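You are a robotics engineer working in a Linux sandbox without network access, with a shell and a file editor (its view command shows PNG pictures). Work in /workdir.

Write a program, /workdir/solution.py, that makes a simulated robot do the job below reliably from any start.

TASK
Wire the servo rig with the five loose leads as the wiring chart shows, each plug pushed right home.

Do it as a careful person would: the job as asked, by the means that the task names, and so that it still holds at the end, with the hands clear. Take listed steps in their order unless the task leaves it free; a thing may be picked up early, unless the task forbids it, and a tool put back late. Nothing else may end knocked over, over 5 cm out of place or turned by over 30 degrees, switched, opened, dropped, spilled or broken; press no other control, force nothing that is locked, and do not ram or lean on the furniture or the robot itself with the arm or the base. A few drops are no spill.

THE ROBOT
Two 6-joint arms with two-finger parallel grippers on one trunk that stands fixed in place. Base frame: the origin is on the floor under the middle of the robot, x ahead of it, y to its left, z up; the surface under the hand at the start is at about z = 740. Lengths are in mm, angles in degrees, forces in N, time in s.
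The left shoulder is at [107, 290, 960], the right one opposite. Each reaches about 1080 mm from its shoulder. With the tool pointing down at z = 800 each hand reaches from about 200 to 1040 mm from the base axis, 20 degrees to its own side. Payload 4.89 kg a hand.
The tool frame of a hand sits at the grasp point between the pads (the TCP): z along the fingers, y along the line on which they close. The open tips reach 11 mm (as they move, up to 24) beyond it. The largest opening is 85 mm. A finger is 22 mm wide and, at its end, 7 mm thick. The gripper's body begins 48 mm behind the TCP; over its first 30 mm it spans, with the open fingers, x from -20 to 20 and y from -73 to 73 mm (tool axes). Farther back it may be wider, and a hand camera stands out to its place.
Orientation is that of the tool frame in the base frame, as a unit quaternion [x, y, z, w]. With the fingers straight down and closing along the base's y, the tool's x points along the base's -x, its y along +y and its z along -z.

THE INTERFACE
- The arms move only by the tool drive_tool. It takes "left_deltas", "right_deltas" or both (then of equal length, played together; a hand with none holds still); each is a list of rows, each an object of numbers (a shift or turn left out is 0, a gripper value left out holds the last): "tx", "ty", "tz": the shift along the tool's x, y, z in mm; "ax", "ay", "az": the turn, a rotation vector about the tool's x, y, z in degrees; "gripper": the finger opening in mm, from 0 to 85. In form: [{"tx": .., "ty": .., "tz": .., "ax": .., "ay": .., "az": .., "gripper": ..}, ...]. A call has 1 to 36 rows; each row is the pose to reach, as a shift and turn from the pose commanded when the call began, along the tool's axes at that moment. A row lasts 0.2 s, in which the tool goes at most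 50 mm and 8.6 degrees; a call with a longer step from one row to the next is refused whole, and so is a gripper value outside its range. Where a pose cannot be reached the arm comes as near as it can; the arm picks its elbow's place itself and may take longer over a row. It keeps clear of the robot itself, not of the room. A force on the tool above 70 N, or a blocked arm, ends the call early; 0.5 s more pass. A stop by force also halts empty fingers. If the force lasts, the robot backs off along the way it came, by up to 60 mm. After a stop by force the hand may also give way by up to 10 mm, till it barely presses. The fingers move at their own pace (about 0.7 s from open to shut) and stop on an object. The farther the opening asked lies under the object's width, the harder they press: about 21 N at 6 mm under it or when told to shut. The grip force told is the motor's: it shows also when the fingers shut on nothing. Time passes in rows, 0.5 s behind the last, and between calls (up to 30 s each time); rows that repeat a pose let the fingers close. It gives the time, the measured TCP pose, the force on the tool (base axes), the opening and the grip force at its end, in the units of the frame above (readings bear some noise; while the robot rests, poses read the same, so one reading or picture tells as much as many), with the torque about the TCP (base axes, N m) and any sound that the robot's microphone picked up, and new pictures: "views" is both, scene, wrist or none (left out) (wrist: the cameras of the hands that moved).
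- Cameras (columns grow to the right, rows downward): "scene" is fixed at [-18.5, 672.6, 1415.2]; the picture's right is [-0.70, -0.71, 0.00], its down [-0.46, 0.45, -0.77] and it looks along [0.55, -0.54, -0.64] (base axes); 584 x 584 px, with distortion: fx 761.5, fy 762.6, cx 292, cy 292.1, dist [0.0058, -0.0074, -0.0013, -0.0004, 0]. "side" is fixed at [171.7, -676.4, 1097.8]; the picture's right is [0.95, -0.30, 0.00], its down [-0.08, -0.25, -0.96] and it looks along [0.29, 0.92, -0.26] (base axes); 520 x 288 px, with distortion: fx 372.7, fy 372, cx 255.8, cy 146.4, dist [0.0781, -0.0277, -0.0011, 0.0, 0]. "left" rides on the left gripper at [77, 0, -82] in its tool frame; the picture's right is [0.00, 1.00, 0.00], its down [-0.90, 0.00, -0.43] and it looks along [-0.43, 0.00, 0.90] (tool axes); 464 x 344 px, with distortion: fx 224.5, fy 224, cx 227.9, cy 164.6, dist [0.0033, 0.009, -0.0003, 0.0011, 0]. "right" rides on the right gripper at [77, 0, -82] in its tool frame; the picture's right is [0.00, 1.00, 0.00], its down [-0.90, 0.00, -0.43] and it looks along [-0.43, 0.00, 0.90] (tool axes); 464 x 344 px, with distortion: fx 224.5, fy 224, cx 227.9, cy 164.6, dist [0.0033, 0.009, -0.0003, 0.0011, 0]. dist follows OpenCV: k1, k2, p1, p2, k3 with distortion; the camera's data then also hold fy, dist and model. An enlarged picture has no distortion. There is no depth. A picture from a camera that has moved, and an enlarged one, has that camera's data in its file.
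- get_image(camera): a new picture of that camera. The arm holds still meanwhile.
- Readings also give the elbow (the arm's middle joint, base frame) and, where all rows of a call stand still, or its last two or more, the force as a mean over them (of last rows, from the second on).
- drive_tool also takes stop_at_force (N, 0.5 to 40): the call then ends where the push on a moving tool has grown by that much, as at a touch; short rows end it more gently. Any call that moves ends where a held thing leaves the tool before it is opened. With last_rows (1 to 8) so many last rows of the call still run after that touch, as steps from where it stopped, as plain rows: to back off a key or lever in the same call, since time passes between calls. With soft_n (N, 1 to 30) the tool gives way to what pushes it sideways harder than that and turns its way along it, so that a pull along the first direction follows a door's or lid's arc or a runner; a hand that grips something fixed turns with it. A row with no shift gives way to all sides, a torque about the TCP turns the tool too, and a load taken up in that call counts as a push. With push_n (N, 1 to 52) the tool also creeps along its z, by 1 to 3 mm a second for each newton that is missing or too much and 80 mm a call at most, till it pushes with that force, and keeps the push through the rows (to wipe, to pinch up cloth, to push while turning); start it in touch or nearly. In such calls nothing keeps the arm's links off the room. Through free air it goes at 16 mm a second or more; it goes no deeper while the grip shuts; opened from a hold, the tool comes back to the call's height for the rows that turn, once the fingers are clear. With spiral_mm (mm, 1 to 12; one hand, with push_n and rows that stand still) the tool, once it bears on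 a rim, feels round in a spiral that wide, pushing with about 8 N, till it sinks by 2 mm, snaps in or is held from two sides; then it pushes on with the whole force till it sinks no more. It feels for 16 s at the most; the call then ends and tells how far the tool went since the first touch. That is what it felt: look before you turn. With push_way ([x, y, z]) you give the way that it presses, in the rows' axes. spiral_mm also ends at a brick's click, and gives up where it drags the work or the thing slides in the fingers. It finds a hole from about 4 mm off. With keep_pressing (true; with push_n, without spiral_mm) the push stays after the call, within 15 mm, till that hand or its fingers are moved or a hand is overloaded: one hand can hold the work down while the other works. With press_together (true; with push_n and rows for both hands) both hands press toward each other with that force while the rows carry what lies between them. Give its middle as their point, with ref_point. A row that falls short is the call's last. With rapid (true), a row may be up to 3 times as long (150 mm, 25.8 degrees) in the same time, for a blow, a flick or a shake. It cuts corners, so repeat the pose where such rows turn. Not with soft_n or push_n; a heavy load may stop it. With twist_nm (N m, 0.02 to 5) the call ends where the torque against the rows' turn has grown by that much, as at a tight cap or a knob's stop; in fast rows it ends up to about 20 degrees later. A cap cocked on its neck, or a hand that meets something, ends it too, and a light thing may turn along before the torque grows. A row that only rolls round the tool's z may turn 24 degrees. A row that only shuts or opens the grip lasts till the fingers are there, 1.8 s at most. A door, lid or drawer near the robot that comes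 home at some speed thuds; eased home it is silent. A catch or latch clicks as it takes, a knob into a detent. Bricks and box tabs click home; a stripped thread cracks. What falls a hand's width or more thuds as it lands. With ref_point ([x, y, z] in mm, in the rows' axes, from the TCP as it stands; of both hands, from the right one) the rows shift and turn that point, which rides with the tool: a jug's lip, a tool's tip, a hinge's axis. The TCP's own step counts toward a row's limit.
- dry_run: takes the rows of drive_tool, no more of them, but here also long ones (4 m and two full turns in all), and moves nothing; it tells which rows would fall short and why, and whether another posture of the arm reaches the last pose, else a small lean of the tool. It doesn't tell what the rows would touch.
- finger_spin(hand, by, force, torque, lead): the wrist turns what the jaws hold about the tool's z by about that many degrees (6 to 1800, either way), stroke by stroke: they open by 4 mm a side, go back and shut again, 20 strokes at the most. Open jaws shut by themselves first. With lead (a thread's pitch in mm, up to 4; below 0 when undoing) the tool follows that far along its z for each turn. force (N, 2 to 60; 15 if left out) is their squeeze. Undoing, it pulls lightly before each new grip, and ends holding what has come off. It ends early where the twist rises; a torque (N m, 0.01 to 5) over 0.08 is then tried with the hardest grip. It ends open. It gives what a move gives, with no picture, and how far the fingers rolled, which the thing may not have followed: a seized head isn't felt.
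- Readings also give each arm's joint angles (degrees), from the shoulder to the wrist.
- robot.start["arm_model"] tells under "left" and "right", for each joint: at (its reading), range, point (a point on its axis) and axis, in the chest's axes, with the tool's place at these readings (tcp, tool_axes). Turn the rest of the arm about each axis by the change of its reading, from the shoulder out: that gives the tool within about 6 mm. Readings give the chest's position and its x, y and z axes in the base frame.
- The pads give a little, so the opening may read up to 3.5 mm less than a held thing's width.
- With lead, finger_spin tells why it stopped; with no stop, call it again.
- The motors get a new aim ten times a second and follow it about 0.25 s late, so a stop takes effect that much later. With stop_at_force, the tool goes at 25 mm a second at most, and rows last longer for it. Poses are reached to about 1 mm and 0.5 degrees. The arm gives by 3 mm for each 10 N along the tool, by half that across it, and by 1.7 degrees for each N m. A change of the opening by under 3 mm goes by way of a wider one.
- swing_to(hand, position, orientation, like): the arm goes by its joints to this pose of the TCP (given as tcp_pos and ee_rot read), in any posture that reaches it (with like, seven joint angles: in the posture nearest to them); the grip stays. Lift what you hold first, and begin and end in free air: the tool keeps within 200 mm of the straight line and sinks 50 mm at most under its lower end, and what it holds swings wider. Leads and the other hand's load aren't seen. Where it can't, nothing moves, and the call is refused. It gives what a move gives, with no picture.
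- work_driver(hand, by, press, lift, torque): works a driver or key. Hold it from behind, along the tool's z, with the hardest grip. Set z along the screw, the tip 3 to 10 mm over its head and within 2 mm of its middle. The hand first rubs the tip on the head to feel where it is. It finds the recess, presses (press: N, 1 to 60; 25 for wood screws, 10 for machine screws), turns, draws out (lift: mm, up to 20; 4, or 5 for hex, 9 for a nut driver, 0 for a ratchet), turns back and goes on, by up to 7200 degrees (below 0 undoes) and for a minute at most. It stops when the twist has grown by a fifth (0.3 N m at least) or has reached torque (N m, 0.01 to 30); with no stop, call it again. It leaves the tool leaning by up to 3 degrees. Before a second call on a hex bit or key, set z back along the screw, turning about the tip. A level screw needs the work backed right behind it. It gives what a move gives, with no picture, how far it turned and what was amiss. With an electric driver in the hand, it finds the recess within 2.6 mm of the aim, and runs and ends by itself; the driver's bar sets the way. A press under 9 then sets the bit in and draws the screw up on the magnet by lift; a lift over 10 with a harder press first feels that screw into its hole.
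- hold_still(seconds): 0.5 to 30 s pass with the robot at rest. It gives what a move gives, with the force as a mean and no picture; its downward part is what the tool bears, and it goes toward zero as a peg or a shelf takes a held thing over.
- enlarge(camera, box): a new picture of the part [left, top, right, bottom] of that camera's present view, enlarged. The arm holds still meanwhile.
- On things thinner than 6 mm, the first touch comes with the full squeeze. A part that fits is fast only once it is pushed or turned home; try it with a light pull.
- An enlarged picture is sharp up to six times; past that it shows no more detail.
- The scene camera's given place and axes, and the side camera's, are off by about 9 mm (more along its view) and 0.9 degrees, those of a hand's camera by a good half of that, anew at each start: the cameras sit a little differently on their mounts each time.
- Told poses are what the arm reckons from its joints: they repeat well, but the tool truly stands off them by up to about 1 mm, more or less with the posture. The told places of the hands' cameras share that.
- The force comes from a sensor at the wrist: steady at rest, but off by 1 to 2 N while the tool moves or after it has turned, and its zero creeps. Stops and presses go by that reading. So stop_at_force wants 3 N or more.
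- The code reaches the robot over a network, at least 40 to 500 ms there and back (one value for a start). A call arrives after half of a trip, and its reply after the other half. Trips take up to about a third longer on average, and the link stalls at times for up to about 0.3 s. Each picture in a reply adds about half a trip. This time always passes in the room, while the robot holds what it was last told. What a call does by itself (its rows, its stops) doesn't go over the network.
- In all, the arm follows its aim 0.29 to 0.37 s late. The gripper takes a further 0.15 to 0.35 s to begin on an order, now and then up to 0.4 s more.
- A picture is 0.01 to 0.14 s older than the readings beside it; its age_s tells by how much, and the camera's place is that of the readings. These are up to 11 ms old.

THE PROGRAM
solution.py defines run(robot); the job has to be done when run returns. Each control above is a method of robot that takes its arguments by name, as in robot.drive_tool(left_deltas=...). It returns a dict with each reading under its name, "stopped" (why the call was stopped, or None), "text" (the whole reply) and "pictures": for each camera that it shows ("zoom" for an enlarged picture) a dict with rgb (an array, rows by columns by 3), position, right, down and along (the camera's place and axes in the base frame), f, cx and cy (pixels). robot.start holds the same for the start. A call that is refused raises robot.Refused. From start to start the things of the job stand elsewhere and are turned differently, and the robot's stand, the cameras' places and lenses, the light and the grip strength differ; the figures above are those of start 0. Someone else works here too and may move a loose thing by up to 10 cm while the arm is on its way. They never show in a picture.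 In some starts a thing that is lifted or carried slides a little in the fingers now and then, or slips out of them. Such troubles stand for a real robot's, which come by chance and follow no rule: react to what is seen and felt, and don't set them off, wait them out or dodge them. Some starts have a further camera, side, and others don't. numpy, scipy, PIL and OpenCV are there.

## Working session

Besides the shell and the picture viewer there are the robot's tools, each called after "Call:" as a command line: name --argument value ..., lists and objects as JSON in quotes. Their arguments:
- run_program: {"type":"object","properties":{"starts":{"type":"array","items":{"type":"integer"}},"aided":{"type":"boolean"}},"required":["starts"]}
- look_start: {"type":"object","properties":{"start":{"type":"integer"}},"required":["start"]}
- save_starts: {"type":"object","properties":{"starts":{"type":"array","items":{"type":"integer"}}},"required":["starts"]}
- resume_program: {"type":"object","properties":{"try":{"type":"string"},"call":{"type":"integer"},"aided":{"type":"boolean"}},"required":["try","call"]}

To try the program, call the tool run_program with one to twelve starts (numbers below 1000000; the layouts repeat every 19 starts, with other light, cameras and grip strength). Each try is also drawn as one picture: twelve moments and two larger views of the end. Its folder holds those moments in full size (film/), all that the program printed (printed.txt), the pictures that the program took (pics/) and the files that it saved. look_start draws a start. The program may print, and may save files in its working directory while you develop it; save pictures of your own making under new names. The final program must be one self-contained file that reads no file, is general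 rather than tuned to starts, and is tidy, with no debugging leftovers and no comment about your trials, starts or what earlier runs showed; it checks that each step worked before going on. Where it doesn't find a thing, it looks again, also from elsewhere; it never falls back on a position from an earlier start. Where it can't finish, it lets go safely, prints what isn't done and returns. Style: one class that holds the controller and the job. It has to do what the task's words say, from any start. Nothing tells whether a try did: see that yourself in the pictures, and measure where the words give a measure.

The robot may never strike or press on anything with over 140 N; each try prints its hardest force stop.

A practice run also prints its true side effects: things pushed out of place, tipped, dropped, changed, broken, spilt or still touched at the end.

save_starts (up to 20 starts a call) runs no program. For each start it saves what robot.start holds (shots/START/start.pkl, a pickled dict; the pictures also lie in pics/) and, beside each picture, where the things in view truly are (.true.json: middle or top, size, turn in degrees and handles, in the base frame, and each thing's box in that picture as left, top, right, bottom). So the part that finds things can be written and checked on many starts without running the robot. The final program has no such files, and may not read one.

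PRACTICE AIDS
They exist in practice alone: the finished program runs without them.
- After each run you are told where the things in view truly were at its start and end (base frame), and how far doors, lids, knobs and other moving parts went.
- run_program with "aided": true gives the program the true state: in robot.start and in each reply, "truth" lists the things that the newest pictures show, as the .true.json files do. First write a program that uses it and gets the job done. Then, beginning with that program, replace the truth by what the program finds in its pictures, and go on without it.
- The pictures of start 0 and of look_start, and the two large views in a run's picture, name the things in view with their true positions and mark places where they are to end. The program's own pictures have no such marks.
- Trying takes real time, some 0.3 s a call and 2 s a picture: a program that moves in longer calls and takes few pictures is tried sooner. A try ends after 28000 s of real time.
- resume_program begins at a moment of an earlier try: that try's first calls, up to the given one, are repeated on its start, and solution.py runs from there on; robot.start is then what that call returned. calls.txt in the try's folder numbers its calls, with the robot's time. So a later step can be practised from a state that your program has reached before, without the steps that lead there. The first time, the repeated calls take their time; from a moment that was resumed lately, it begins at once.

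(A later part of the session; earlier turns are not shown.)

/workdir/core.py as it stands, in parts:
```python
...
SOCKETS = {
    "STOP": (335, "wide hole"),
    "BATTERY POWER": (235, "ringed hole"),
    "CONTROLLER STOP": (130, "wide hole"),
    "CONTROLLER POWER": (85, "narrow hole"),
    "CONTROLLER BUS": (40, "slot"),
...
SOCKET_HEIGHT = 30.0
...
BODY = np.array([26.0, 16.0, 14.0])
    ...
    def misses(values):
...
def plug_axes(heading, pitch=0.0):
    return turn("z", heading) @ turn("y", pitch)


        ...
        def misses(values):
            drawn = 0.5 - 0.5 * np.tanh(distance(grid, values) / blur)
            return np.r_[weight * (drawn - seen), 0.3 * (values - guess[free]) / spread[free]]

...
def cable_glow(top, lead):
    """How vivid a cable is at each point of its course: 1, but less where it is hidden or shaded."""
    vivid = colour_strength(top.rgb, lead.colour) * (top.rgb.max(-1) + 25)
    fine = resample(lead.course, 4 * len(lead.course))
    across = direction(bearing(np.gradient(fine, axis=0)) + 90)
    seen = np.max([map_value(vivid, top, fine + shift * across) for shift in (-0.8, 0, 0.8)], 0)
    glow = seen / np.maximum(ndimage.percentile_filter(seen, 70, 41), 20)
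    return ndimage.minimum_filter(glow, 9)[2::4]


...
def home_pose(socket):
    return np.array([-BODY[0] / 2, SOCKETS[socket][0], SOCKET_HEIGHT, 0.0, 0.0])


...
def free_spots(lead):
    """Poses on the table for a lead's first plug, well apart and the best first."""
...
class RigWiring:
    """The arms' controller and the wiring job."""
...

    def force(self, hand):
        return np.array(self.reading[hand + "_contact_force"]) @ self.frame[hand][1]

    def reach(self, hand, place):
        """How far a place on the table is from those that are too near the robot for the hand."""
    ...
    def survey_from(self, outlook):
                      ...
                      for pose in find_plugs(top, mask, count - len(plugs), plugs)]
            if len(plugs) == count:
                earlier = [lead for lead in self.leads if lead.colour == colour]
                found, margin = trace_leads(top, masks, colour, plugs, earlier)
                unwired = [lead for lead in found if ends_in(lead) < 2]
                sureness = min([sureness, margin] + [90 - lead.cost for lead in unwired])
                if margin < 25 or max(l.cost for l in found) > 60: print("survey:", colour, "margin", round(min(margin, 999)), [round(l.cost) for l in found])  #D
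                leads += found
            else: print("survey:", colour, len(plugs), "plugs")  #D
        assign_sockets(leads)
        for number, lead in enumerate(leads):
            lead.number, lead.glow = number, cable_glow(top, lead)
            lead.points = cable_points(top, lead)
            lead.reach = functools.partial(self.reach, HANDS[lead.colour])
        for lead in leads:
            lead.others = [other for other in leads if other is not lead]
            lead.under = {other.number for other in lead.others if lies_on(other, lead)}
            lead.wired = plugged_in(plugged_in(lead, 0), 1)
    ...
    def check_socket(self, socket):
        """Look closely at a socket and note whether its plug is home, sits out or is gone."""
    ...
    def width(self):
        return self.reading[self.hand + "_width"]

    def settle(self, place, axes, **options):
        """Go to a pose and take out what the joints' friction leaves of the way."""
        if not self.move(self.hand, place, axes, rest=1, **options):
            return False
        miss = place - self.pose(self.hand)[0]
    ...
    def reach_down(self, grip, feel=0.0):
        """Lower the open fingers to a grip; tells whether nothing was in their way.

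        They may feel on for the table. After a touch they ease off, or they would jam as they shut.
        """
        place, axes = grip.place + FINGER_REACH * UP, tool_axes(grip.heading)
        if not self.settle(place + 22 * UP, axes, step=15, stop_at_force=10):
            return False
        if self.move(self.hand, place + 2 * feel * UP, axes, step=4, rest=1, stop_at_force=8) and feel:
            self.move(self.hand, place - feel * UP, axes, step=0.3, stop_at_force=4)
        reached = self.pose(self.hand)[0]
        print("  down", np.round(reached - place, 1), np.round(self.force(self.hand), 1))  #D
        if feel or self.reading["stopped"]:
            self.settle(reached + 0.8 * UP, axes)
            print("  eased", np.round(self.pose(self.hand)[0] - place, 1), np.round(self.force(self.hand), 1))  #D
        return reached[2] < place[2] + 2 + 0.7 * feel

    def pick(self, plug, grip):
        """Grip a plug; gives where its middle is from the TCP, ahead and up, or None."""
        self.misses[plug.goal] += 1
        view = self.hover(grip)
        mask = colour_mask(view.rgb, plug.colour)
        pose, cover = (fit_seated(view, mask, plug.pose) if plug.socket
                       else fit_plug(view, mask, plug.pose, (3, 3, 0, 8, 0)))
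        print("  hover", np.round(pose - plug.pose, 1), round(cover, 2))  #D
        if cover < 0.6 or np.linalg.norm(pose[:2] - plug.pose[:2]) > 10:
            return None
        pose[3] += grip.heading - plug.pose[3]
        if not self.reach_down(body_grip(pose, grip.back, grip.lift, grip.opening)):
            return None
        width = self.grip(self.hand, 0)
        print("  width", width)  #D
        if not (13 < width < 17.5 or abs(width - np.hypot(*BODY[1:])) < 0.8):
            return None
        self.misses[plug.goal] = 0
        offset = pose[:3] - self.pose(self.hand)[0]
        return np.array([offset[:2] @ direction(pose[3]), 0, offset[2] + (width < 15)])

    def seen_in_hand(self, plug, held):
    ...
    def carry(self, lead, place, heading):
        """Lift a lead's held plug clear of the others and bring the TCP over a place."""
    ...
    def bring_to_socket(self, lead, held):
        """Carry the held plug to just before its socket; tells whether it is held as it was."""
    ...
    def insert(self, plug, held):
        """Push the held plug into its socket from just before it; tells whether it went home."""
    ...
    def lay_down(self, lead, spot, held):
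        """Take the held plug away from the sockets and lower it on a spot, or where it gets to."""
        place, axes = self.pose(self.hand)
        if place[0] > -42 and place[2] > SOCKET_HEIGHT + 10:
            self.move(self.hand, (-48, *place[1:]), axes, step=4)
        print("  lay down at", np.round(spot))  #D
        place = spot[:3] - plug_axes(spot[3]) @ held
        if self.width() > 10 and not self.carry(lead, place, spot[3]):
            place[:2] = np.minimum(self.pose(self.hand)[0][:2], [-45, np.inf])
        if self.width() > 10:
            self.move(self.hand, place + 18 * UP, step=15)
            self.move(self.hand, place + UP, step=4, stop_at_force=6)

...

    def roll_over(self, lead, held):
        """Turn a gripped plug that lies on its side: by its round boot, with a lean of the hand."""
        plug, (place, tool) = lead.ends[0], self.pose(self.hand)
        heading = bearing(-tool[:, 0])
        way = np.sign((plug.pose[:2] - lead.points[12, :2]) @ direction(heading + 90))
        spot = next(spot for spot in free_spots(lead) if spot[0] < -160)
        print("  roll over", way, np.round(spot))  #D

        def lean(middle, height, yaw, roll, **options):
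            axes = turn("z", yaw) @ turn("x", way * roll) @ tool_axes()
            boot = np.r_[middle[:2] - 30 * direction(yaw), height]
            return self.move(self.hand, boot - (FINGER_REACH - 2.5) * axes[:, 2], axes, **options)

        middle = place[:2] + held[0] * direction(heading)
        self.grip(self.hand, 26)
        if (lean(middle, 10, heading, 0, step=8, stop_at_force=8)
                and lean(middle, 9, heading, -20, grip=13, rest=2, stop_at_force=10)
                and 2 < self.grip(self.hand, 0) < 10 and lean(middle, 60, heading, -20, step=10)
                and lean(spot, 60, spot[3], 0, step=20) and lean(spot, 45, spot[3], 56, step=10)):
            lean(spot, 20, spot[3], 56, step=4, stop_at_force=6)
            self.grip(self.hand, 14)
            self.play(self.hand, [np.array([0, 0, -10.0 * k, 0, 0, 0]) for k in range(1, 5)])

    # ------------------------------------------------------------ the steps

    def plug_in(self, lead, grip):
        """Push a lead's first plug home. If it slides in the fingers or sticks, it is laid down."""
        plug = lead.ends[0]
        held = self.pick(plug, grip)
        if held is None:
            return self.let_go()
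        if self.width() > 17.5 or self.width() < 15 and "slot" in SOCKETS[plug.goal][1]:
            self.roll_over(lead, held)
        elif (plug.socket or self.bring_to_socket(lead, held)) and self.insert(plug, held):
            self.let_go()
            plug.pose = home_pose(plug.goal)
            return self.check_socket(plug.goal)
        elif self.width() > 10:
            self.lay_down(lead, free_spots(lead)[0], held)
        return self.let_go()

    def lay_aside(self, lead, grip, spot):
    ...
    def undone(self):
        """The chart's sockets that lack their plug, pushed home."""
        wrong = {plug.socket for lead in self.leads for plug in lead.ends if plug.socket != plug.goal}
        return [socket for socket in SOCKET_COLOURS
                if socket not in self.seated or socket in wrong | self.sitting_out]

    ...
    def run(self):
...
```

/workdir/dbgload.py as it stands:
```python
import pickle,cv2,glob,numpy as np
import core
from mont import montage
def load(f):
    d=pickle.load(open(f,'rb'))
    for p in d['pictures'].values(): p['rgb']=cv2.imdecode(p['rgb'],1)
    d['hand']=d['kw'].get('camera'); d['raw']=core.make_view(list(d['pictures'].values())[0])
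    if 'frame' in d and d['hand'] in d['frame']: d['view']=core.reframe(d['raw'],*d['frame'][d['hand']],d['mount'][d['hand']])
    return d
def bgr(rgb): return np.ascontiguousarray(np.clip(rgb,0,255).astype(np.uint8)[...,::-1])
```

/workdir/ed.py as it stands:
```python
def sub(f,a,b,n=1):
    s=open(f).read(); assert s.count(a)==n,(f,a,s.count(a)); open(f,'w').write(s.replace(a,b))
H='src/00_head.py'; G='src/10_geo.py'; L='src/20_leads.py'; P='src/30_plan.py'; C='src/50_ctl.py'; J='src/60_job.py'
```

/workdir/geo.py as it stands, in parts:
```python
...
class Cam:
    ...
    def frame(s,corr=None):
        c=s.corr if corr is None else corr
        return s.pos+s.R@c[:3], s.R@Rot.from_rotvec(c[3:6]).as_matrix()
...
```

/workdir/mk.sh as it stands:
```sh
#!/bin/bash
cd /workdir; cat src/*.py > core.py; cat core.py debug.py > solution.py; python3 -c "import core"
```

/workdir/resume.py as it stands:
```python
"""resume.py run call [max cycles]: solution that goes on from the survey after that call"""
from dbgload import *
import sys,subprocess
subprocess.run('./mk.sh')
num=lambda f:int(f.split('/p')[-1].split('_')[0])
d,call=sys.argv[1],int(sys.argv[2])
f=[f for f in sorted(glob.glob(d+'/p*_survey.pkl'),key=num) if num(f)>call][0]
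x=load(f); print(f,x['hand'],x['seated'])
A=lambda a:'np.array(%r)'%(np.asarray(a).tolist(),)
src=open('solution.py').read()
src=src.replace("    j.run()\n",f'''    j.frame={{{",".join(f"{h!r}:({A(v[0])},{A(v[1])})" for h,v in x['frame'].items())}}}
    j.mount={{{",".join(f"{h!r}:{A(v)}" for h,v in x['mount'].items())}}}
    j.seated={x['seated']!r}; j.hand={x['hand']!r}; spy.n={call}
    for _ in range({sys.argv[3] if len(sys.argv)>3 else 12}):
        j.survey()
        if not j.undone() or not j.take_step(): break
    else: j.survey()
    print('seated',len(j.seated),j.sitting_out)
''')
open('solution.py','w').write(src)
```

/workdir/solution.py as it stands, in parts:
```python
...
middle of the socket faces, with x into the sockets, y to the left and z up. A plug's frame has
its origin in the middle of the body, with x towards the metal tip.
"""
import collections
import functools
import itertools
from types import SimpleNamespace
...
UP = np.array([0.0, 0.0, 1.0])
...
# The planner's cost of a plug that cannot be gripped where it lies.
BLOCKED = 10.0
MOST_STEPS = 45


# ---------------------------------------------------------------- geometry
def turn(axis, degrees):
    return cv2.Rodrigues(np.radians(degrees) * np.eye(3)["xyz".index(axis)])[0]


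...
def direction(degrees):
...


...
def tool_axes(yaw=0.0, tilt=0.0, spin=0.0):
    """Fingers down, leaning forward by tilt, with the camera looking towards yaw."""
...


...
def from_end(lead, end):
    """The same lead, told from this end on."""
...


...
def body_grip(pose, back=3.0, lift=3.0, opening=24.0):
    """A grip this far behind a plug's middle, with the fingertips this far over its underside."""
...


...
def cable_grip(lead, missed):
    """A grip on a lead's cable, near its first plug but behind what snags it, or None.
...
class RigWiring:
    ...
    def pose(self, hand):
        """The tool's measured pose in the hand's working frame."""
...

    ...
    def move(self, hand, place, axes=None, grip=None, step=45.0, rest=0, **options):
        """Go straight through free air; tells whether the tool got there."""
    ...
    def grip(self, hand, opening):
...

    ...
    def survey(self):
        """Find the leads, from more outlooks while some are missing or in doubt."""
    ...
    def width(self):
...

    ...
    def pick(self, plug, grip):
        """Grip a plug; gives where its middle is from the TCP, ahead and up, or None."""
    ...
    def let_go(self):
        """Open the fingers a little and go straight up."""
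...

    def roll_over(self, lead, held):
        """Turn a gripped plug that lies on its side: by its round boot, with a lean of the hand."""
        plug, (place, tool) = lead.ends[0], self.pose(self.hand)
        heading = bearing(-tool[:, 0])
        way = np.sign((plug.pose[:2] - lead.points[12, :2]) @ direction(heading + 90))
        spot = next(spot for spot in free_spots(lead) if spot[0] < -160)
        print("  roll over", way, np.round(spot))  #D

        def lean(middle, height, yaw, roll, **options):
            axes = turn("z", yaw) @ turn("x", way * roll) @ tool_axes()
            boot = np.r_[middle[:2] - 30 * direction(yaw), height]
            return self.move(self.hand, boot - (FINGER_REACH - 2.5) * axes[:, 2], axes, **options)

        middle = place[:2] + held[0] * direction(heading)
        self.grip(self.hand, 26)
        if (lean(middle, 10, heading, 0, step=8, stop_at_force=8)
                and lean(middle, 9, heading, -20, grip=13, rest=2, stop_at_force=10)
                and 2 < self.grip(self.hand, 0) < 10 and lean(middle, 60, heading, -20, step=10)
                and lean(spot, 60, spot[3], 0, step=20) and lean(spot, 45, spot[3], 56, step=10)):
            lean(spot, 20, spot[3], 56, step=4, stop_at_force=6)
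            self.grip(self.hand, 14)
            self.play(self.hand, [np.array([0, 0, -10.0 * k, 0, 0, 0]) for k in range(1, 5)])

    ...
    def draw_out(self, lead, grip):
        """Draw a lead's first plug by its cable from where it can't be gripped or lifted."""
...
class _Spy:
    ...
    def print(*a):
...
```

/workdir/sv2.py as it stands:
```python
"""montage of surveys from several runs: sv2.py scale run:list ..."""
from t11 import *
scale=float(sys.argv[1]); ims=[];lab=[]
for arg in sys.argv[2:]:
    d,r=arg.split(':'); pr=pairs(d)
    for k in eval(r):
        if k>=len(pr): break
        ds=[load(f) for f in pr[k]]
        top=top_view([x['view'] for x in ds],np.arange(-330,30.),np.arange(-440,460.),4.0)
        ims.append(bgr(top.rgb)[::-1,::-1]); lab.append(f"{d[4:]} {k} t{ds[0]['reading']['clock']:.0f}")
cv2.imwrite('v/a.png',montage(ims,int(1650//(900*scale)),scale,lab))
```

```bash
cd /workdir && export OMP_NUM_THREADS=1 OPENBLAS_NUM_THREADS=1; grep -n "^[0-9]" runs/026_start9/log.txt | head -3; ls runs/026_start9/*survey* | head -4; python3 resume.py runs/026_start9 57 1; python3 - <<'E'
s=open('solution.py').read()
a=s.index("    for _ in range(1):\n        j.survey()")
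s=s[:a]+'''    for WAY[0] in (1,-1,-1,1,1,1,1):
        j.survey()
        lead=[from_end(l,e) for l in j.leads for e in (0,1) if l.ends[e].goal=='ELBOW IN'][0]
        held=j.pick(lead.ends[0],body_grip(lead.ends[0].pose,opening=28))
        if held is not None: j.roll_over(lead,held)
        j.let_go()
WAY=[0]
'''
s=s.replace("way = np.sign((plug.pose[:2] - lead.points[12, :2]) @ direction(heading + 90))","way = WAY[0]")
open('solution.py','w').write(s)
E
```

```text
2:61 SHOULDER OUT  [-108. -131.  -24.] grip 3 3.0 28 room 30.2 snag 0.0 
11:121 ELBOW IN  [-130. -201.  -58.] grip 3 3.0 28 room 26.9 snag 0.0 
18:163 ELBOW IN  [ -27. -148.    8.] grip 3 3.0 28 room 8.1 snag 0.0 
runs/026_start9/p036_survey.pkl
runs/026_start9/p037_survey.pkl
runs/026_start9/p059_survey.pkl
runs/026_start9/p060_survey.pkl
runs/026_start9/p059_survey.pkl right {'SHOULDER OUT': 'blue'}
```

Call:
resume_program --try "026_start9" --call 57 --aided true

```text
start 9: the program ran to its end; ended at 356 s after 102 calls; force stops 0; side effects: none; picture: runs/028_start9/film.png
truly, at the start (base frame, mm): yellow lead middle [353.0, 166.0, 743.0]; yellow plug middle [463.0, 224.0, 747.0], turned -89.0 degrees; yellow plug middle [458.0, 114.0, 747.0], turned -86.0 degrees; red lead middle [371.0, 315.0, 743.0]; red plug middle [446.0, 381.0, 747.0], turned -69.0 degrees; red plug middle [471.0, 315.0, 747.0], turned -69.0 degrees; blue lead middle [339.0, 94.0, 745.0]; blue plug middle [421.0, 59.0, 747.0], turned -138.0 degrees; blue plug middle [400.0, 11.0, 747.0], turned -129.0 degrees; blue lead middle [302.0, -74.0, 743.0]; blue plug middle [401.0, -80.0, 747.0], turned -114.0 degrees; blue plug middle [372.0, -144.0, 747.0], turned -114.0 degrees; blue lead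 middle [307.0, -209.0, 743.0]; blue plug middle [405.0, -230.0, 747.0], turned -123.0 degrees; blue plug middle [366.0, -289.0, 747.0], turned -123.0 degrees; rig stop button middle [548.0, 385.0, 813.0], slid to -0.0 (shut 0.0, open 5.0)
truly, at the end (base frame, mm): yellow lead middle [353.0, 166.0, 743.0]; yellow plug middle [463.0, 224.0, 747.0], turned -89.0 degrees; yellow plug middle [458.0, 114.0, 747.0], turned -86.0 degrees; red lead middle [371.0, 315.0, 743.0]; red plug middle [446.0, 381.0, 747.0], turned -69.0 degrees; red plug middle [471.0, 315.0, 747.0], turned -69.0 degrees; blue lead middle [339.0, 94.0, 745.0]; blue plug middle [421.0, 59.0, 747.0], turned -138.0 degrees; blue plug middle [400.0, 11.0, 747.0], turned -129.0 degrees; blue lead middle [374.0, -59.0, 750.0]; blue plug middle [496.0, -54.0, 770.0], turned -90.0 degrees; blue plug middle [385.0, -167.0, 747.0], turned -148.0 degrees; blue lead middle [307.0, -209.0, 743.0]; blue plug middle [405.0, -230.0, 747.0], turned -123.0 degrees; blue plug middle [366.0, -289.0, 747.0], turned -123.0 degrees; rig stop button middle [548.0, 385.0, 813.0], slid to -0.0 (shut 0.0, open 5.0)
truly, parts that move: rig stop button slides from 0 (shut) to 5 (open) mm: -0 at the start, -0 to -0 on the way, -0 at the end
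```

```bash
cd /workdir && cat runs/028_start9/log.txt | cut -c1-200; export OMP_NUM_THREADS=1 OPENBLAS_NUM_THREADS=1; python3 sv2.py 0.6 "028_start9:range(9)"
```

```text
  hover [-0.2 -0.1  0.   0.7  0. ] 1.0
  down [0.5 0.5 0.5] [-0.7  0.   0.3]
  width 16.1
  roll over 1 [-220. -144.    7.  -12.    0.]
  hover [-0.2  0.   0.   0.4  0. ] 1.0
  down [ 0.2  0.5 -0.2] [-0.4  0.   0.3]
  width 16.1
  roll over -1 [-195. -144.    7.  -12.    0.]
  hover [-0.2  0.2  0.   0.4  0. ] 1.0
  down [ 0.3 -0.1 -0.2] [-0.  -0.4  0.2]
  width 16.1
  roll over -1 [-195. -144.    7.  -12.    0.]
  hover [-0.5  0.2  0.   0.5  0. ] 1.0
  down [-0.1 -0.3  0.2] [ 0.5 -0.4 -0.1]
  width 16.1
  roll over 1 [-220. -144.    7.  -12.    0.]
  hover [-0.2 -0.2  0.   0.6  0. ] 1.0
  down [ 0.1 -0.1 -0.3] [-0.4  0.   0.7]
  width 16.1
  roll over 1 [-195. -144.    7.  -12.    0.]
  hover [-0.5  0.   0.   0.7  0. ] 1.0
  down [0.  0.4 0.3] [-0.  -0.8  0. ]
  width 16.1
  roll over 1 [-220. -144.    7.  -12.    0.]
  hover [-0.2  0.1  0.   0.8  0. ] 1.0
  down [ 0.1 -0.1 -0.3] [-0.5  0.2  0.4]
  width 16.1
  roll over 1 [-195. -144.    7.  -12.    0.]
```

View /workdir/v/a.png

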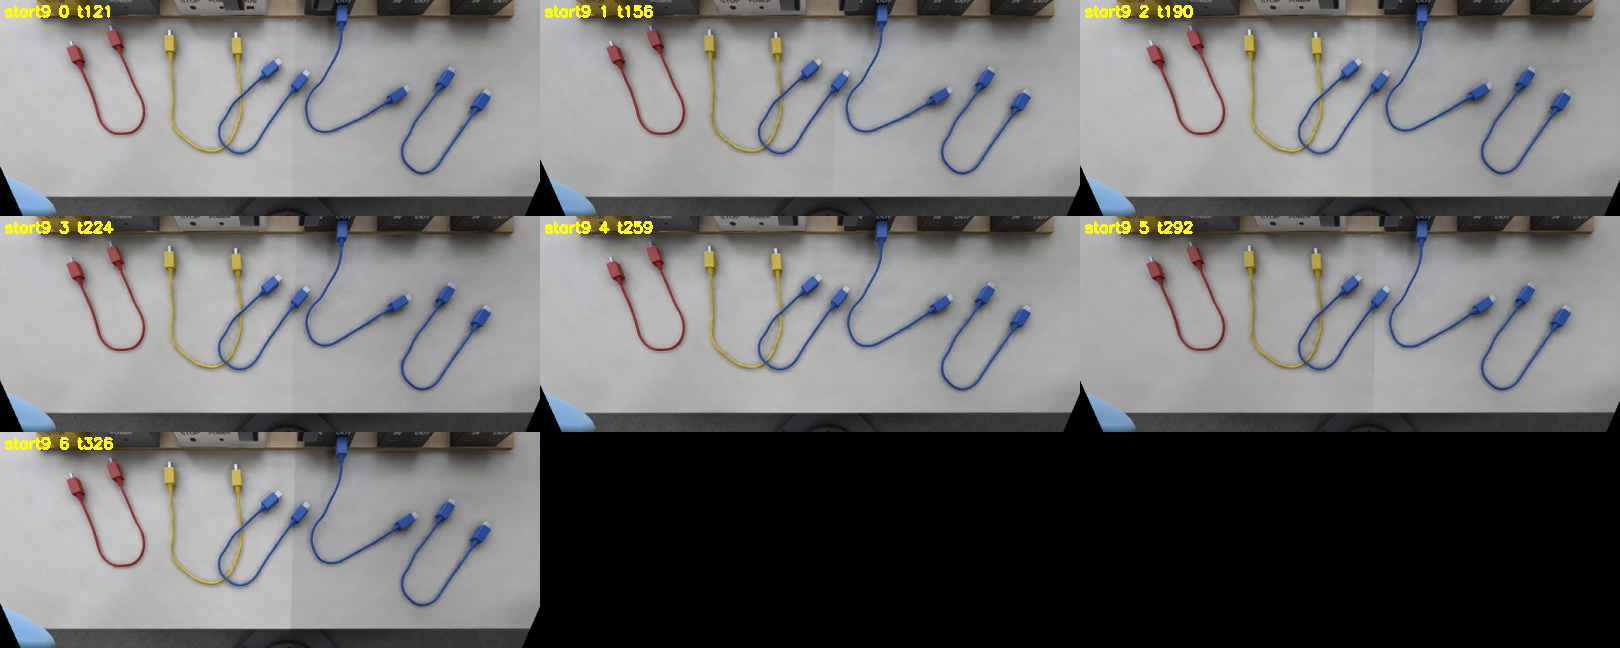

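```bash
cd /workdir && sed -n 58,78p runs/028_start9/calls.txt; ls runs/028_start9/film | head -20; grep -n "def roll_over" -A 24 runs/028_start9/solution.py | grep -n "lean(" 
```

```text
58 121.1 s drive_tool
59 121.5 s enlarge
60 122.1 s enlarge
61 132.4 s drive_tool
62 132.8 s enlarge
63 136.3 s drive_tool
64 137.7 s drive_tool
65 140.1 s drive_tool
66 141.8 s drive_tool
67 143.4 s drive_tool
68 145.5 s drive_tool
69 147.6 s drive_tool
70 149.3 s drive_tool
71 150.9 s drive_tool
72 152.9 s drive_tool
73 155.7 s drive_tool
74 156.1 s enlarge
75 156.7 s enlarge
76 166.8 s drive_tool
77 167.2 s enlarge
78 170.8 s drive_tool
00_0s.png
01_18s.png
02_37s.png
03_57s.png
04_98s.png
05_118s.png
06_148s.png
07_176s.png
08_214s.png
09_270s.png
10_320s.png
11_356s.png
9:1304-        def lean(middle, height, yaw, roll, **options):
16:1311-        if (lean(middle, 10, heading, 0, step=8, stop_at_force=8)
17:1312-                and lean(middle, 9, heading, -20, grip=13, rest=2, stop_at_force=10)
18:1313-                and 2 < self.grip(self.hand, 0) < 10 and lean(middle, 60, heading, -20, step=10)
19:1314-                and lean(spot, 60, spot[3], 0, step=20) and lean(spot, 45, spot[3], 56, step=10)):
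20:1315-            lean(spot, 20, spot[3], 56, step=4, stop_at_force=6)
```

```bash
cd /workdir && export OMP_NUM_THREADS=1 OPENBLAS_NUM_THREADS=1; python3 resume.py runs/026_start9 57 1; python3 - <<'E'
s=open('solution.py').read()
a=s.index("    for _ in range(1):\n        j.survey()")
s=s[:a]+'''    for roll in (70,-70,70,-70,0):
        j.survey()
        lead=[from_end(l,e) for l in j.leads for e in (0,1) if l.ends[e].goal=='ELBOW IN'][0]
        held=j.pick(lead.ends[0],body_grip(lead.ends[0].pose,opening=28))
        if held is not None and j.width()<15:
            j.let_go(); j.draw_out(lead,cable_grip(lead,[])); continue
        if held is not None and roll:
            p,t=j.pose(j.hand); j.move(j.hand,p+60*UP,t,step=15)
            axes=turn('z',-40)@turn('x',roll)@tool_axes()
            print('lean',roll,j.move(j.hand,np.array([-170,-150,45])-20*axes[:,2],axes,step=15))
            j.grip(j.hand,24); j.move(j.hand,(-170,-150,140),axes,step=20)
            j.move(j.hand,(-170,-150,200),tool_axes())
        j.let_go()
'''
open('solution.py','w').write(s)
E
```

```text
runs/026_start9/p059_survey.pkl right {'SHOULDER OUT': 'blue'}
```

Call:
resume_program --try "026_start9" --call 57 --aided true

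```text
start 9: the program ran to its end; ended at 278 s after 69 calls; force stops 0; side effects: none; picture: runs/029_start9/film.png
truly, at the start (base frame, mm): yellow lead middle [353.0, 166.0, 743.0]; yellow plug middle [463.0, 224.0, 747.0], turned -89.0 degrees; yellow plug middle [458.0, 114.0, 747.0], turned -86.0 degrees; red lead middle [371.0, 315.0, 743.0]; red plug middle [446.0, 381.0, 747.0], turned -69.0 degrees; red plug middle [471.0, 315.0, 747.0], turned -69.0 degrees; blue lead middle [339.0, 94.0, 745.0]; blue plug middle [421.0, 59.0, 747.0], turned -138.0 degrees; blue plug middle [400.0, 11.0, 747.0], turned -129.0 degrees; blue lead middle [302.0, -74.0, 743.0]; blue plug middle [401.0, -80.0, 747.0], turned -114.0 degrees; blue plug middle [372.0, -144.0, 747.0], turned -114.0 degrees; blue lead middle [307.0, -209.0, 743.0]; blue plug middle [405.0, -230.0, 747.0], turned -123.0 degrees; blue plug middle [366.0, -289.0, 747.0], turned -123.0 degrees; rig stop button middle [548.0, 385.0, 813.0], slid to -0.0 (shut 0.0, open 5.0)
truly, at the end (base frame, mm): yellow lead middle [353.0, 166.0, 743.0]; yellow plug middle [463.0, 224.0, 747.0], turned -89.0 degrees; yellow plug middle [458.0, 114.0, 747.0], turned -86.0 degrees; red lead middle [371.0, 315.0, 743.0]; red plug middle [446.0, 381.0, 747.0], turned -69.0 degrees; red plug middle [471.0, 315.0, 747.0], turned -69.0 degrees; blue lead middle [339.0, 94.0, 745.0]; blue plug middle [421.0, 59.0, 747.0], turned -138.0 degrees; blue plug middle [400.0, 11.0, 747.0], turned -129.0 degrees; blue lead middle [369.0, -30.0, 750.0]; blue plug middle [496.0, -54.0, 770.0], turned -90.0 degrees; blue plug middle [316.0, -132.0, 747.0], turned -180.0 degrees; blue lead middle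 [307.0, -209.0, 743.0]; blue plug middle [405.0, -230.0, 747.0], turned -123.0 degrees; blue plug middle [366.0, -289.0, 747.0], turned -123.0 degrees; rig stop button middle [548.0, 385.0, 813.0], slid to -0.0 (shut 0.0, open 5.0)
truly, parts that move: rig stop button slides from 0 (shut) to 5 (open) mm: -0 at the start, -0 to -0 on the way, -0 at the end
```

```bash
cd /workdir && cat runs/029_start9/log.txt | cut -c1-200; export OMP_NUM_THREADS=1 OPENBLAS_NUM_THREADS=1; python3 sv2.py 0.6 "029_start9:range(9)"
```

```text
  hover [-0.  -0.1  0.   0.6  0. ] 1.0
  down [ 0.4  0.  -0.4] [0.5 0.1 0.5]
  width 16.1
lean 70 False
  hover [-0.4 -0.2  0.   0.2  0. ] 1.0
  down [0.4 0.1 0.5] [-0.3 -0.2 -0.1]
  width 16.1
lean -70 True
  hover [-0.5 -0.1  0.   0.2  0. ] 1.0
  down [ 0.9 -0.3  0. ] [-0.5  0.1 -0.1]
  width 16.1
lean 70 False
  hover [-0.3 -0.2  0.   0.2  0. ] 1.0
  down [0.4 0.2 0.1] [ 0.5 -0.  -0.4]
  width 16.1
lean -70 True
  hover [-0.6 -0.3  0.   0.   0. ] 1.0
  down [-0.1 -0.   0.2] [-0.6  0.   0.5]
  width 16.1
```

View /workdir/v/a.png

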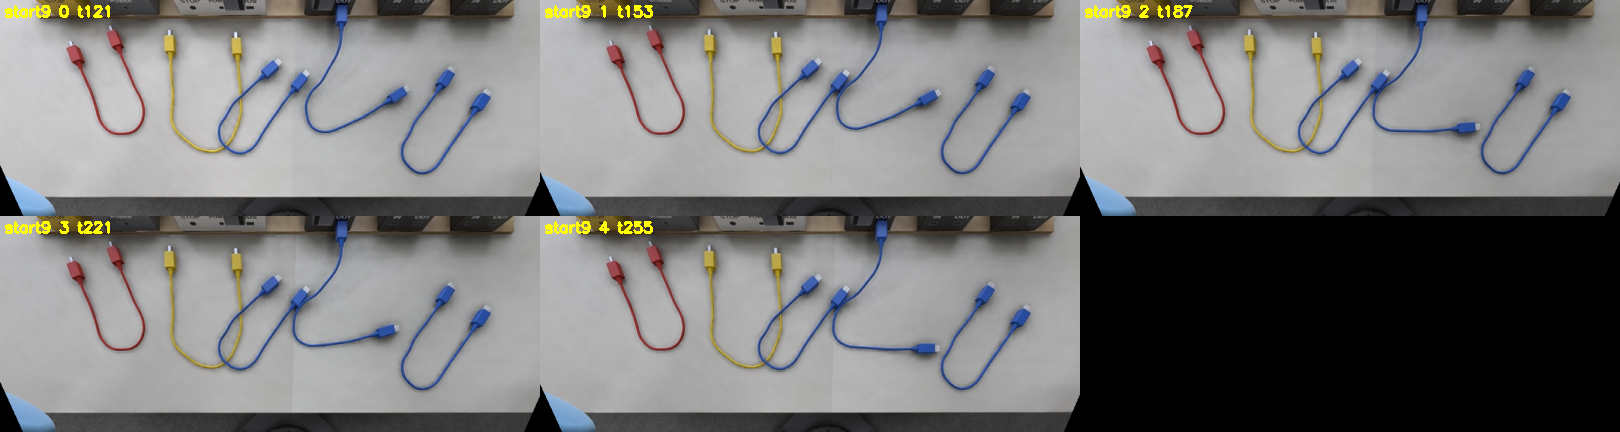

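```bash
cd /workdir && cp -r src src_026 && python3 - <<'E'
from ed import *
s=open(J).read()
a=s.index("    def roll_over("); b=s.index("    # ------------------------------------------------------------ the steps")
open(J,'w').write(s[:a]+s[b:])
sub(J,'''        if not (13 < width < 17.5 or abs(width - np.hypot(*BODY[1:])) < 0.8):
            return None
        self.misses[plug.goal] = 0
        offset = pose[:3] - self.pose(self.hand)[0]
        return np.array([offset[:2] @ direction(pose[3]), 0, offset[2] + (width < 15)])
''','''        on_its_side = width < BODY[1:].mean()
        if not 13 < width < 17.5 or on_its_side and "slot" in SOCKETS[plug.goal][1]:
            return None
        self.misses[plug.goal] = 0
        offset = pose[:3] + on_its_side * UP - self.pose(self.hand)[0]
        return np.array([offset[:2] @ direction(pose[3]), 0, offset[2]])
''')
sub(J,'''        if held is None:
            return self.let_go()
        if self.width() > 17.5 or self.width() < 15 and "slot" in SOCKETS[plug.goal][1]:
            self.roll_over(lead, held)
        elif (plug.socket or self.bring_to_socket(lead, held)) and self.insert(plug, held):
            self.let_go()
            plug.pose = home_pose(plug.goal)
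            return self.check_socket(plug.goal)
        elif self.width() > 10:
            self.lay_down(lead, free_spots(lead)[0], held)
        return self.let_go()
''','''        if held is None:
            self.let_go()
        elif (plug.socket or self.bring_to_socket(lead, held)) and self.insert(plug, held):
            self.let_go()
            plug.pose = home_pose(plug.goal)
            self.check_socket(plug.goal)
        else:
            self.lay_down(lead, free_spots(lead)[0], held)
            self.let_go()
''')
sub(J,'''        place, axes = self.pose(self.hand)
        if place[0] > -42 and place[2] > SOCKET_HEIGHT + 10:
            self.move(self.hand, (-48, *place[1:]), axes, step=4)
        print("  lay down at", np.round(spot))  #D
        place = spot[:3] - plug_axes(spot[3]) @ held
        if self.width() > 10 and not self.carry(lead, place, spot[3]):
            place[:2] = np.minimum(self.pose(self.hand)[0][:2], [-45, np.inf])
        if self.width() > 10:
''','''        place, axes = self.pose(self.hand)
        if self.holds_plug() and place[0] > -42 and place[2] > SOCKET_HEIGHT + 10:
            self.move(self.hand, (-48, *place[1:]), axes, step=4)
        print("  lay down at", np.round(spot))  #D
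        place = spot[:3] - plug_axes(spot[3]) @ held
        if self.holds_plug() and not self.carry(lead, place, spot[3]):
            place[:2] = np.minimum(self.pose(self.hand)[0][:2], [-45, np.inf])
        if self.holds_plug():
''')
sub(J,'''        return self.reading[self.hand + "_width"]

''','''        return self.reading[self.hand + "_width"]

    def holds_plug(self):
        return self.width() > 10

''')
sub(J,'''        if self.move(self.hand, place + 2 * feel * UP, axes, step=4, rest=1, stop_at_force=8) and feel:
            self.move(self.hand, place - feel * UP, axes, step=0.3, stop_at_force=4)
''','''        arrived = self.move(self.hand, place + 2 * feel * UP, axes, step=4, rest=1, stop_at_force=8)
        if arrived and feel:
            self.move(self.hand, place - feel * UP, axes, step=0.3, stop_at_force=4)
''')
sub(J,'''        wrong = {plug.socket for lead in self.leads for plug in lead.ends if plug.socket != plug.goal}
''','''        plugs = [plug for lead in self.leads for plug in lead.ends]
        wrong = {plug.socket for plug in plugs if plug.socket != plug.goal}
''')
sub(J,'''            else: print("survey:", colour, len(plugs), "plugs")  #D
''','''            if len(plugs) < count: print("survey:", colour, len(plugs), "plugs")  #D
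''')
sub(C,'''    def force(self, hand):
        return np.array(self.reading[hand + "_contact_force"]) @ self.frame[hand][1]

''','''    def force(self, hand):  #D
        return np.array(self.reading[hand + "_contact_force"]) @ self.frame[hand][1]  #D
''')
sub(L,'''"""How vivid a cable is at each point of its course: 1, but less where it is hidden or shaded."""''','''"""How vivid a cable is at each point of its course: 1, but less where hidden or shaded."""''')
E
cat > final.sh <<'E'
#!/bin/bash
cd /workdir; ./mk.sh
grep -v '#D$' core.py > solution.py
printf '\n\ndef run(robot):\n    RigWiring(robot).run()\n' >> solution.py
python3 -c "import solution"; awk 'length>100{print FILENAME": "FNR}' solution.py; wc -l solution.py
E
chmod +x final.sh; ./final.sh; python3 -m pyflakes solution.py 2>&1 | head; python3 -m pycodestyle --max-line-length=100 solution.py 2>&1 | head; sed -n '/^class RigWiring/,$p' solution.py | sed -n '165,470p'
```

```text
1415 solution.py
python3.13: No module named pyflakes
python3.13: No module named pycodestyle
            if shortfall(top, masks[colour], home_pose(socket)) > 4.5:
                self.check_socket(socket)
        leads, sureness = [], np.inf
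        for colour, mask in masks.items():
            count = 2 * sum(row[0] == colour for row in CHART)
            plugs = [SimpleNamespace(colour=colour, pose=home_pose(socket), socket=socket)
                     for socket in self.seated if self.seated[socket] == colour]
            plugs += [SimpleNamespace(colour=colour, pose=pose, socket=None)
                      for pose in find_plugs(top, mask, count - len(plugs), plugs)]
            if len(plugs) == count:
                earlier = [lead for lead in self.leads if lead.colour == colour]
                found, margin = trace_leads(top, masks, colour, plugs, earlier)
                unwired = [lead for lead in found if ends_in(lead) < 2]
                sureness = min([sureness, margin] + [90 - lead.cost for lead in unwired])
                leads += found
        assign_sockets(leads)
        for number, lead in enumerate(leads):
            lead.number, lead.glow = number, cable_glow(top, lead)
            lead.points = cable_points(top, lead)
            lead.reach = functools.partial(self.reach, HANDS[lead.colour])
        for lead in leads:
            lead.others = [other for other in leads if other is not lead]
            lead.under = {other.number for other in lead.others if lies_on(other, lead)}
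            lead.wired = plugged_in(plugged_in(lead, 0), 1)
        return leads, sureness

    def survey(self):
        """Find the leads, from more outlooks while some are missing or in doubt."""
        findings = []
        for outlook in ((-213, 0, 398), (-190, 130, 420), (-190, -130, 420), (-260, 0, 450)):
            leads, sureness = self.survey_from(outlook)
            findings.append((len(leads), sureness, leads))
            if len(leads) == len(CHART) and sureness > 12:
                break
        self.leads = max(findings, key=lambda finding: finding[:2])[2]

    def check_socket(self, socket):
        """Look closely at a socket and note whether its plug is home, sits out or is gone."""
        home, colour = home_pose(socket), SOCKET_COLOURS[socket]
        self.use(HANDS[colour])
        self.move(self.hand, home[:3] + [38, 0, 110], tool_axes(), step=30)
        view = self.look(self.hand, SOCKET_BOX)
        out = shortfall(view, colour_mask(balance(view.rgb), colour), home)
        self.seated.pop(socket, None)
        self.sitting_out.discard(socket)
        if out < 9:
            self.seated[socket] = colour
            if out > 1.9:
                self.sitting_out.add(socket)

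    # ------------------------------------------------------------ handling a plug

    def width(self):
        return self.reading[self.hand + "_width"]

    def holds_plug(self):
        return self.width() > 10

    def settle(self, place, axes, **options):
        """Go to a pose and take out what the joints' friction leaves of the way."""
        if not self.move(self.hand, place, axes, rest=1, **options):
            return False
        miss = place - self.pose(self.hand)[0]
        if np.linalg.norm(miss) > 0.5:
            self.move(self.hand, place + miss, axes, rest=1)
        return True

    def hover(self, grip):
        """Open the fingers over a grip; gives the view of what lies below them."""
        self.move(self.hand, grip.place + 95 * UP, tool_axes(grip.heading), grip.opening, rest=1)
        view = self.look(self.hand, HOVER_BOX)
        return changed(view, rgb=balance(view.rgb))

    def reach_down(self, grip, feel=0.0):
        """Lower the open fingers to a grip; tells whether nothing was in their way.

        They may feel on for the table. After a touch they ease off, or they would jam as they shut.
        """
        place, axes = grip.place + FINGER_REACH * UP, tool_axes(grip.heading)
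        if not self.settle(place + 22 * UP, axes, step=15, stop_at_force=10):
            return False
        arrived = self.move(self.hand, place + 2 * feel * UP, axes, step=4, rest=1, stop_at_force=8)
        if arrived and feel:
            self.move(self.hand, place - feel * UP, axes, step=0.3, stop_at_force=4)
        reached = self.pose(self.hand)[0]
        if feel or self.reading["stopped"]:
            self.settle(reached + 0.8 * UP, axes)
        return reached[2] < place[2] + 2 + 0.7 * feel

    def pick(self, plug, grip):
        """Grip a plug; gives where its middle is from the TCP, ahead and up, or None."""
        self.misses[plug.goal] += 1
        view = self.hover(grip)
        mask = colour_mask(view.rgb, plug.colour)
        pose, cover = (fit_seated(view, mask, plug.pose) if plug.socket
                       else fit_plug(view, mask, plug.pose, (3, 3, 0, 8, 0)))
        if cover < 0.6 or np.linalg.norm(pose[:2] - plug.pose[:2]) > 10:
            return None
        pose[3] += grip.heading - plug.pose[3]
        if not self.reach_down(body_grip(pose, grip.back, grip.lift, grip.opening)):
            return None
        width = self.grip(self.hand, 0)
        on_its_side = width < BODY[1:].mean()
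        if not 13 < width < 17.5 or on_its_side and "slot" in SOCKETS[plug.goal][1]:
            return None
        self.misses[plug.goal] = 0
        offset = pose[:3] + on_its_side * UP - self.pose(self.hand)[0]
        return np.array([offset[:2] @ direction(pose[3]), 0, offset[2]])

    def seen_in_hand(self, plug, held):
        """How far ahead of the TCP the held plug's middle appears."""
        place, tool = self.pose(self.hand)
        view = reframe(self.look(self.hand, GRIP_BOX), place, tool @ tool_axes().T)
        pose, cover = fit_plug(view, colour_mask(view.rgb, plug.colour), np.r_[held, 0, 0],
                               (3, 1, 0, 2, 0))
        return pose[0] if cover > 0.5 else np.nan

    def carry(self, lead, place, heading):
        """Lift a lead's held plug clear of the others and bring the TCP over a place."""
        hand, (start, tool) = self.hand, self.pose(self.hand)
        first, last = carry_heights(lead, start, np.r_[place, heading, 0])
        return (self.move(hand, (*start[:2], max(start[2], 45)), tool, step=10)
                and self.move(hand, (min(start[0], -40), start[1], first), tool, step=20)
                and self.move(hand, (*place[:2], last), tool_axes(heading), step=25))

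    def bring_to_socket(self, lead, held):
        """Carry the held plug to just before its socket; tells whether it is held as it was."""
        plug = lead.ends[0]
        at_first = self.seen_in_hand(plug, held)
        before = home_pose(plug.goal)[:3] - held - [TIP_LENGTH[plug.colour] + 12, 0, 0]
        if not (self.carry(lead, before, 0) and self.settle(before, tool_axes(), step=12)):
            return False
        slide = self.seen_in_hand(plug, held) - at_first
        return -1.3 < slide < 2.2

    def insert(self, plug, held):
        """Push the held plug into its socket from just before it; tells whether it went home."""
        hand, axes, tip = self.hand, tool_axes(), TIP_LENGTH[plug.colour]
        home = home_pose(plug.goal)[:3] - held
        origin, frame = self.frame[hand]
        line = (self.aim[hand][0] - origin) @ frame
        self.heard = ""

        def push_to(depth, step):
            self.move(hand, (home[0] + depth, *line[1:]), axes, step=step, rest=1)
            return home - self.pose(hand)[0]

        if push_to(7 - tip, 4)[0] > tip - 2.5:
            self.play(hand, [np.zeros(6)] * 3, push_n=16, spiral_mm=5, push_way=[-1, 0, 0])
            self.aim[hand], line = self.base_pose(hand), self.pose(hand)[0]
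            if home[0] - line[0] > tip - 4:
                return False
        short = push_to(6.5, 3)
        self.move(hand, self.pose(hand)[0] - [0.5, 0, 0], axes, rest=1)
        return short[0] < 2.0 if "snap" in self.heard else np.linalg.norm(short) < 1.2

    def lay_down(self, lead, spot, held):
        """Take the held plug away from the sockets and lower it on a spot, or where it gets to."""
        place, axes = self.pose(self.hand)
        if self.holds_plug() and place[0] > -42 and place[2] > SOCKET_HEIGHT + 10:
            self.move(self.hand, (-48, *place[1:]), axes, step=4)
        place = spot[:3] - plug_axes(spot[3]) @ held
        if self.holds_plug() and not self.carry(lead, place, spot[3]):
            place[:2] = np.minimum(self.pose(self.hand)[0][:2], [-45, np.inf])
        if self.holds_plug():
            self.move(self.hand, place + 18 * UP, step=15)
            self.move(self.hand, place + UP, step=4, stop_at_force=6)

    def let_go(self):
        """Open the fingers a little and go straight up."""
        if self.width() < 22:
            self.grip(self.hand, max(self.width() + 8, 14))
        place, axes = self.pose(self.hand)
        self.move(self.hand, (*place[:2], max(place[2], 118)), axes, step=20)

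    # ------------------------------------------------------------ the steps

    def plug_in(self, lead, grip):
        """Push a lead's first plug home. If it slides in the fingers or sticks, it is laid down."""
        plug = lead.ends[0]
        held = self.pick(plug, grip)
        if held is None:
            self.let_go()
        elif (plug.socket or self.bring_to_socket(lead, held)) and self.insert(plug, held):
            self.let_go()
            plug.pose = home_pose(plug.goal)
            self.check_socket(plug.goal)
        else:
            self.lay_down(lead, free_spots(lead)[0], held)
            self.let_go()

    def lay_aside(self, lead, grip, spot):
        """Take a lead's first plug from the table, or out of a socket, and lay it on a spot."""
        held = self.pick(lead.ends[0], grip)
        if held is not None:
            self.lay_down(lead, spot, held)
        self.let_go()

    def draw_out(self, lead, grip):
        """Draw a lead's first plug by its cable from where it can't be gripped or lifted."""
        self.misses[lead.ends[0].goal] = 0
        self.missed_pulls.append(grip.place)
        place, rotation = plan_pull(lead, grip)
        view = self.hover(grip)
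        nearby = lead.points[grip.index - 2:grip.index + 3]
        sideways = np.arange(-6, 6.1, 0.5)[:, None] * np.r_[direction(grip.heading + 90), 0]
        seen = sample(colour_mask(view.rgb, lead.colour), project(view, nearby + sideways[:, None]))
        weight = seen.mean(1) ** 2
        if weight.max() > 0.3:
            grip = changed(grip, place=grip.place + weight @ sideways / weight.sum())
            if self.reach_down(grip, feel=2.0) and 1.5 < self.grip(self.hand, 0) < 5:
                start, axes = self.pose(self.hand)
                level = FINGER_REACH + PULL_HEIGHT
                first = start[:2] + 0.25 * (place - start[:2])
                last = tool_axes(grip.heading + rotation)
                if (self.move(self.hand, (*first, level), axes, step=6)
                        and self.move(self.hand, (*place, level), last, step=8)):
                    self.move(self.hand, (*place, FINGER_REACH + 4), last, step=4, stop_at_force=6)
                    self.missed_pulls.clear()
        self.let_go()

    def choices(self):
        """Steps as (lead's index, end, spot): those that mend a socket, then the cheapest first."""
        leads = self.leads
        for index, end in itertools.product(range(len(leads)), (0, 1)):
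            lead = from_end(leads[index], end)
            plug = lead.ends[0]
            if plug.socket and plug.socket != plug.goal:
                yield index, end, free_spots(lead)[0]
            elif plug.socket in self.sitting_out and self.tries[plug.goal] < 6:
                yield index, end, None
        steps = [(cost + max(0, self.tries[leads[index].ends[end].goal] - 1), index, end, spot)
                 for cost, index, end, spot in rank_steps(leads)]
        for step in sorted(steps, key=lambda step: step[0]):
            yield step[1:]

    def take_step(self):
        """Do the first of the choices that has room; tells whether there was one."""
        for index, end, spot in self.choices():
            lead = from_end(self.leads[index], end)
            plug, others = lead.ends[0], lead.others
            tops = np.vstack([own_tops(lead)] + [draped_tops(other, lead) for other in others])
            backwards = abs(wrap(plug.pose[3])) > WRIST_RANGE
            grip = best_grip(tops, plug.pose + [0, 0, 0, 180 * backwards, 0])
            snag = max((snags(lead, other).max() for other in others), default=0)
            free = (grip.room > -1 and snag < 0.6 * BLOCKED and self.misses[plug.goal] < 2
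                    and lead.reach(plug.pose) > -10)
            pull = None if free or plug.socket else cable_grip(lead, self.missed_pulls)
            if free or pull:
                self.use(HANDS[plug.colour])
                self.tries[plug.goal] += 1
                if pull:
                    self.draw_out(lead, pull)
                elif backwards:
                    self.lay_aside(lead, grip, turning_spot(lead))
                elif spot is None:
                    self.plug_in(lead, grip)
                else:
                    self.lay_aside(lead, grip, spot)
                return True
        return False

    # ------------------------------------------------------------ the job

    def undone(self):
        """The chart's sockets that lack their plug, pushed home."""
        plugs = [plug for lead in self.leads for plug in lead.ends]
        wrong = {plug.socket for plug in plugs if plug.socket != plug.goal}
        return [socket for socket in SOCKET_COLOURS
                if socket not in self.seated or socket in wrong | self.sitting_out]

    def wire(self):
        """Survey and act in turns, till a close look at every socket finds nothing left to do."""
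        idle = 0
        for _ in range(MOST_STEPS):
            self.survey()
            if not self.undone():
                for socket in SOCKET_COLOURS:
                    self.check_socket(socket)
                if not self.undone():
                    return
            elif self.take_step():
                idle = 0
            elif idle == 2:
                return
            else:
                idle += 1
                self.misses.clear()

    def run(self):
        try:
            if not self.find_rig():
                print("Not done: the rig was not found, and no lead is plugged in.")
                return
            self.wire()
        except self.robot.Refused as refusal:
            print("The robot refused a call:", refusal)
            self.let_go()
        self.park(self.hand)
        undone = self.undone()
        print("Not done: no plug is home in " + ", ".join(undone) + "." if undone
              else "The rig is wired as the chart shows.")


def run(robot):
    RigWiring(robot).run()
```

```bash
cd /workdir && python3 - <<'E'
from ed import *
sub(J,'''        if held is None:
            self.let_go()
        elif (plug.socket or self.bring_to_socket(lead, held)) and self.insert(plug, held):
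            self.let_go()
            plug.pose = home_pose(plug.goal)
            self.check_socket(plug.goal)
        else:
            self.lay_down(lead, free_spots(lead)[0], held)
            self.let_go()
''','''        at_socket = held is not None and (plug.socket or self.bring_to_socket(lead, held))
        if held is not None and not (at_socket and self.insert(plug, held)):
            self.lay_down(lead, free_spots(lead)[0], held)
        self.let_go()
        if at_socket:
            plug.pose = home_pose(plug.goal)
            self.check_socket(plug.goal)
''')
sub(H,'''its origin in the middle of the body, with x towards the metal tip.
''','''its origin in the middle of the body, with x towards the metal tip.

A plug has a colour, a pose (x, y, z, heading, pitch), the socket that it is in, if any, and its
goal. A lead has two such ends, the points of its cable, the other leads and those it lies under.
''')
sub(H,'''BLOCKED = 10.0
MOST_STEPS = 45
''','''BLOCKED = 10.0
# The cycles after which the job is given up.
MOST_STEPS = 45
''')
sub(J,'''        """Do the first of the choices that has room; tells whether there was one."""
''','''        """Do the first of the choices that has room; tells whether there was one.

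        A plug that isn't free is first drawn out by its cable; one that faces away is turned round.
        """
''')
E
./final.sh; cp solution.py final_030.py
```

```text
1420 solution.py
```

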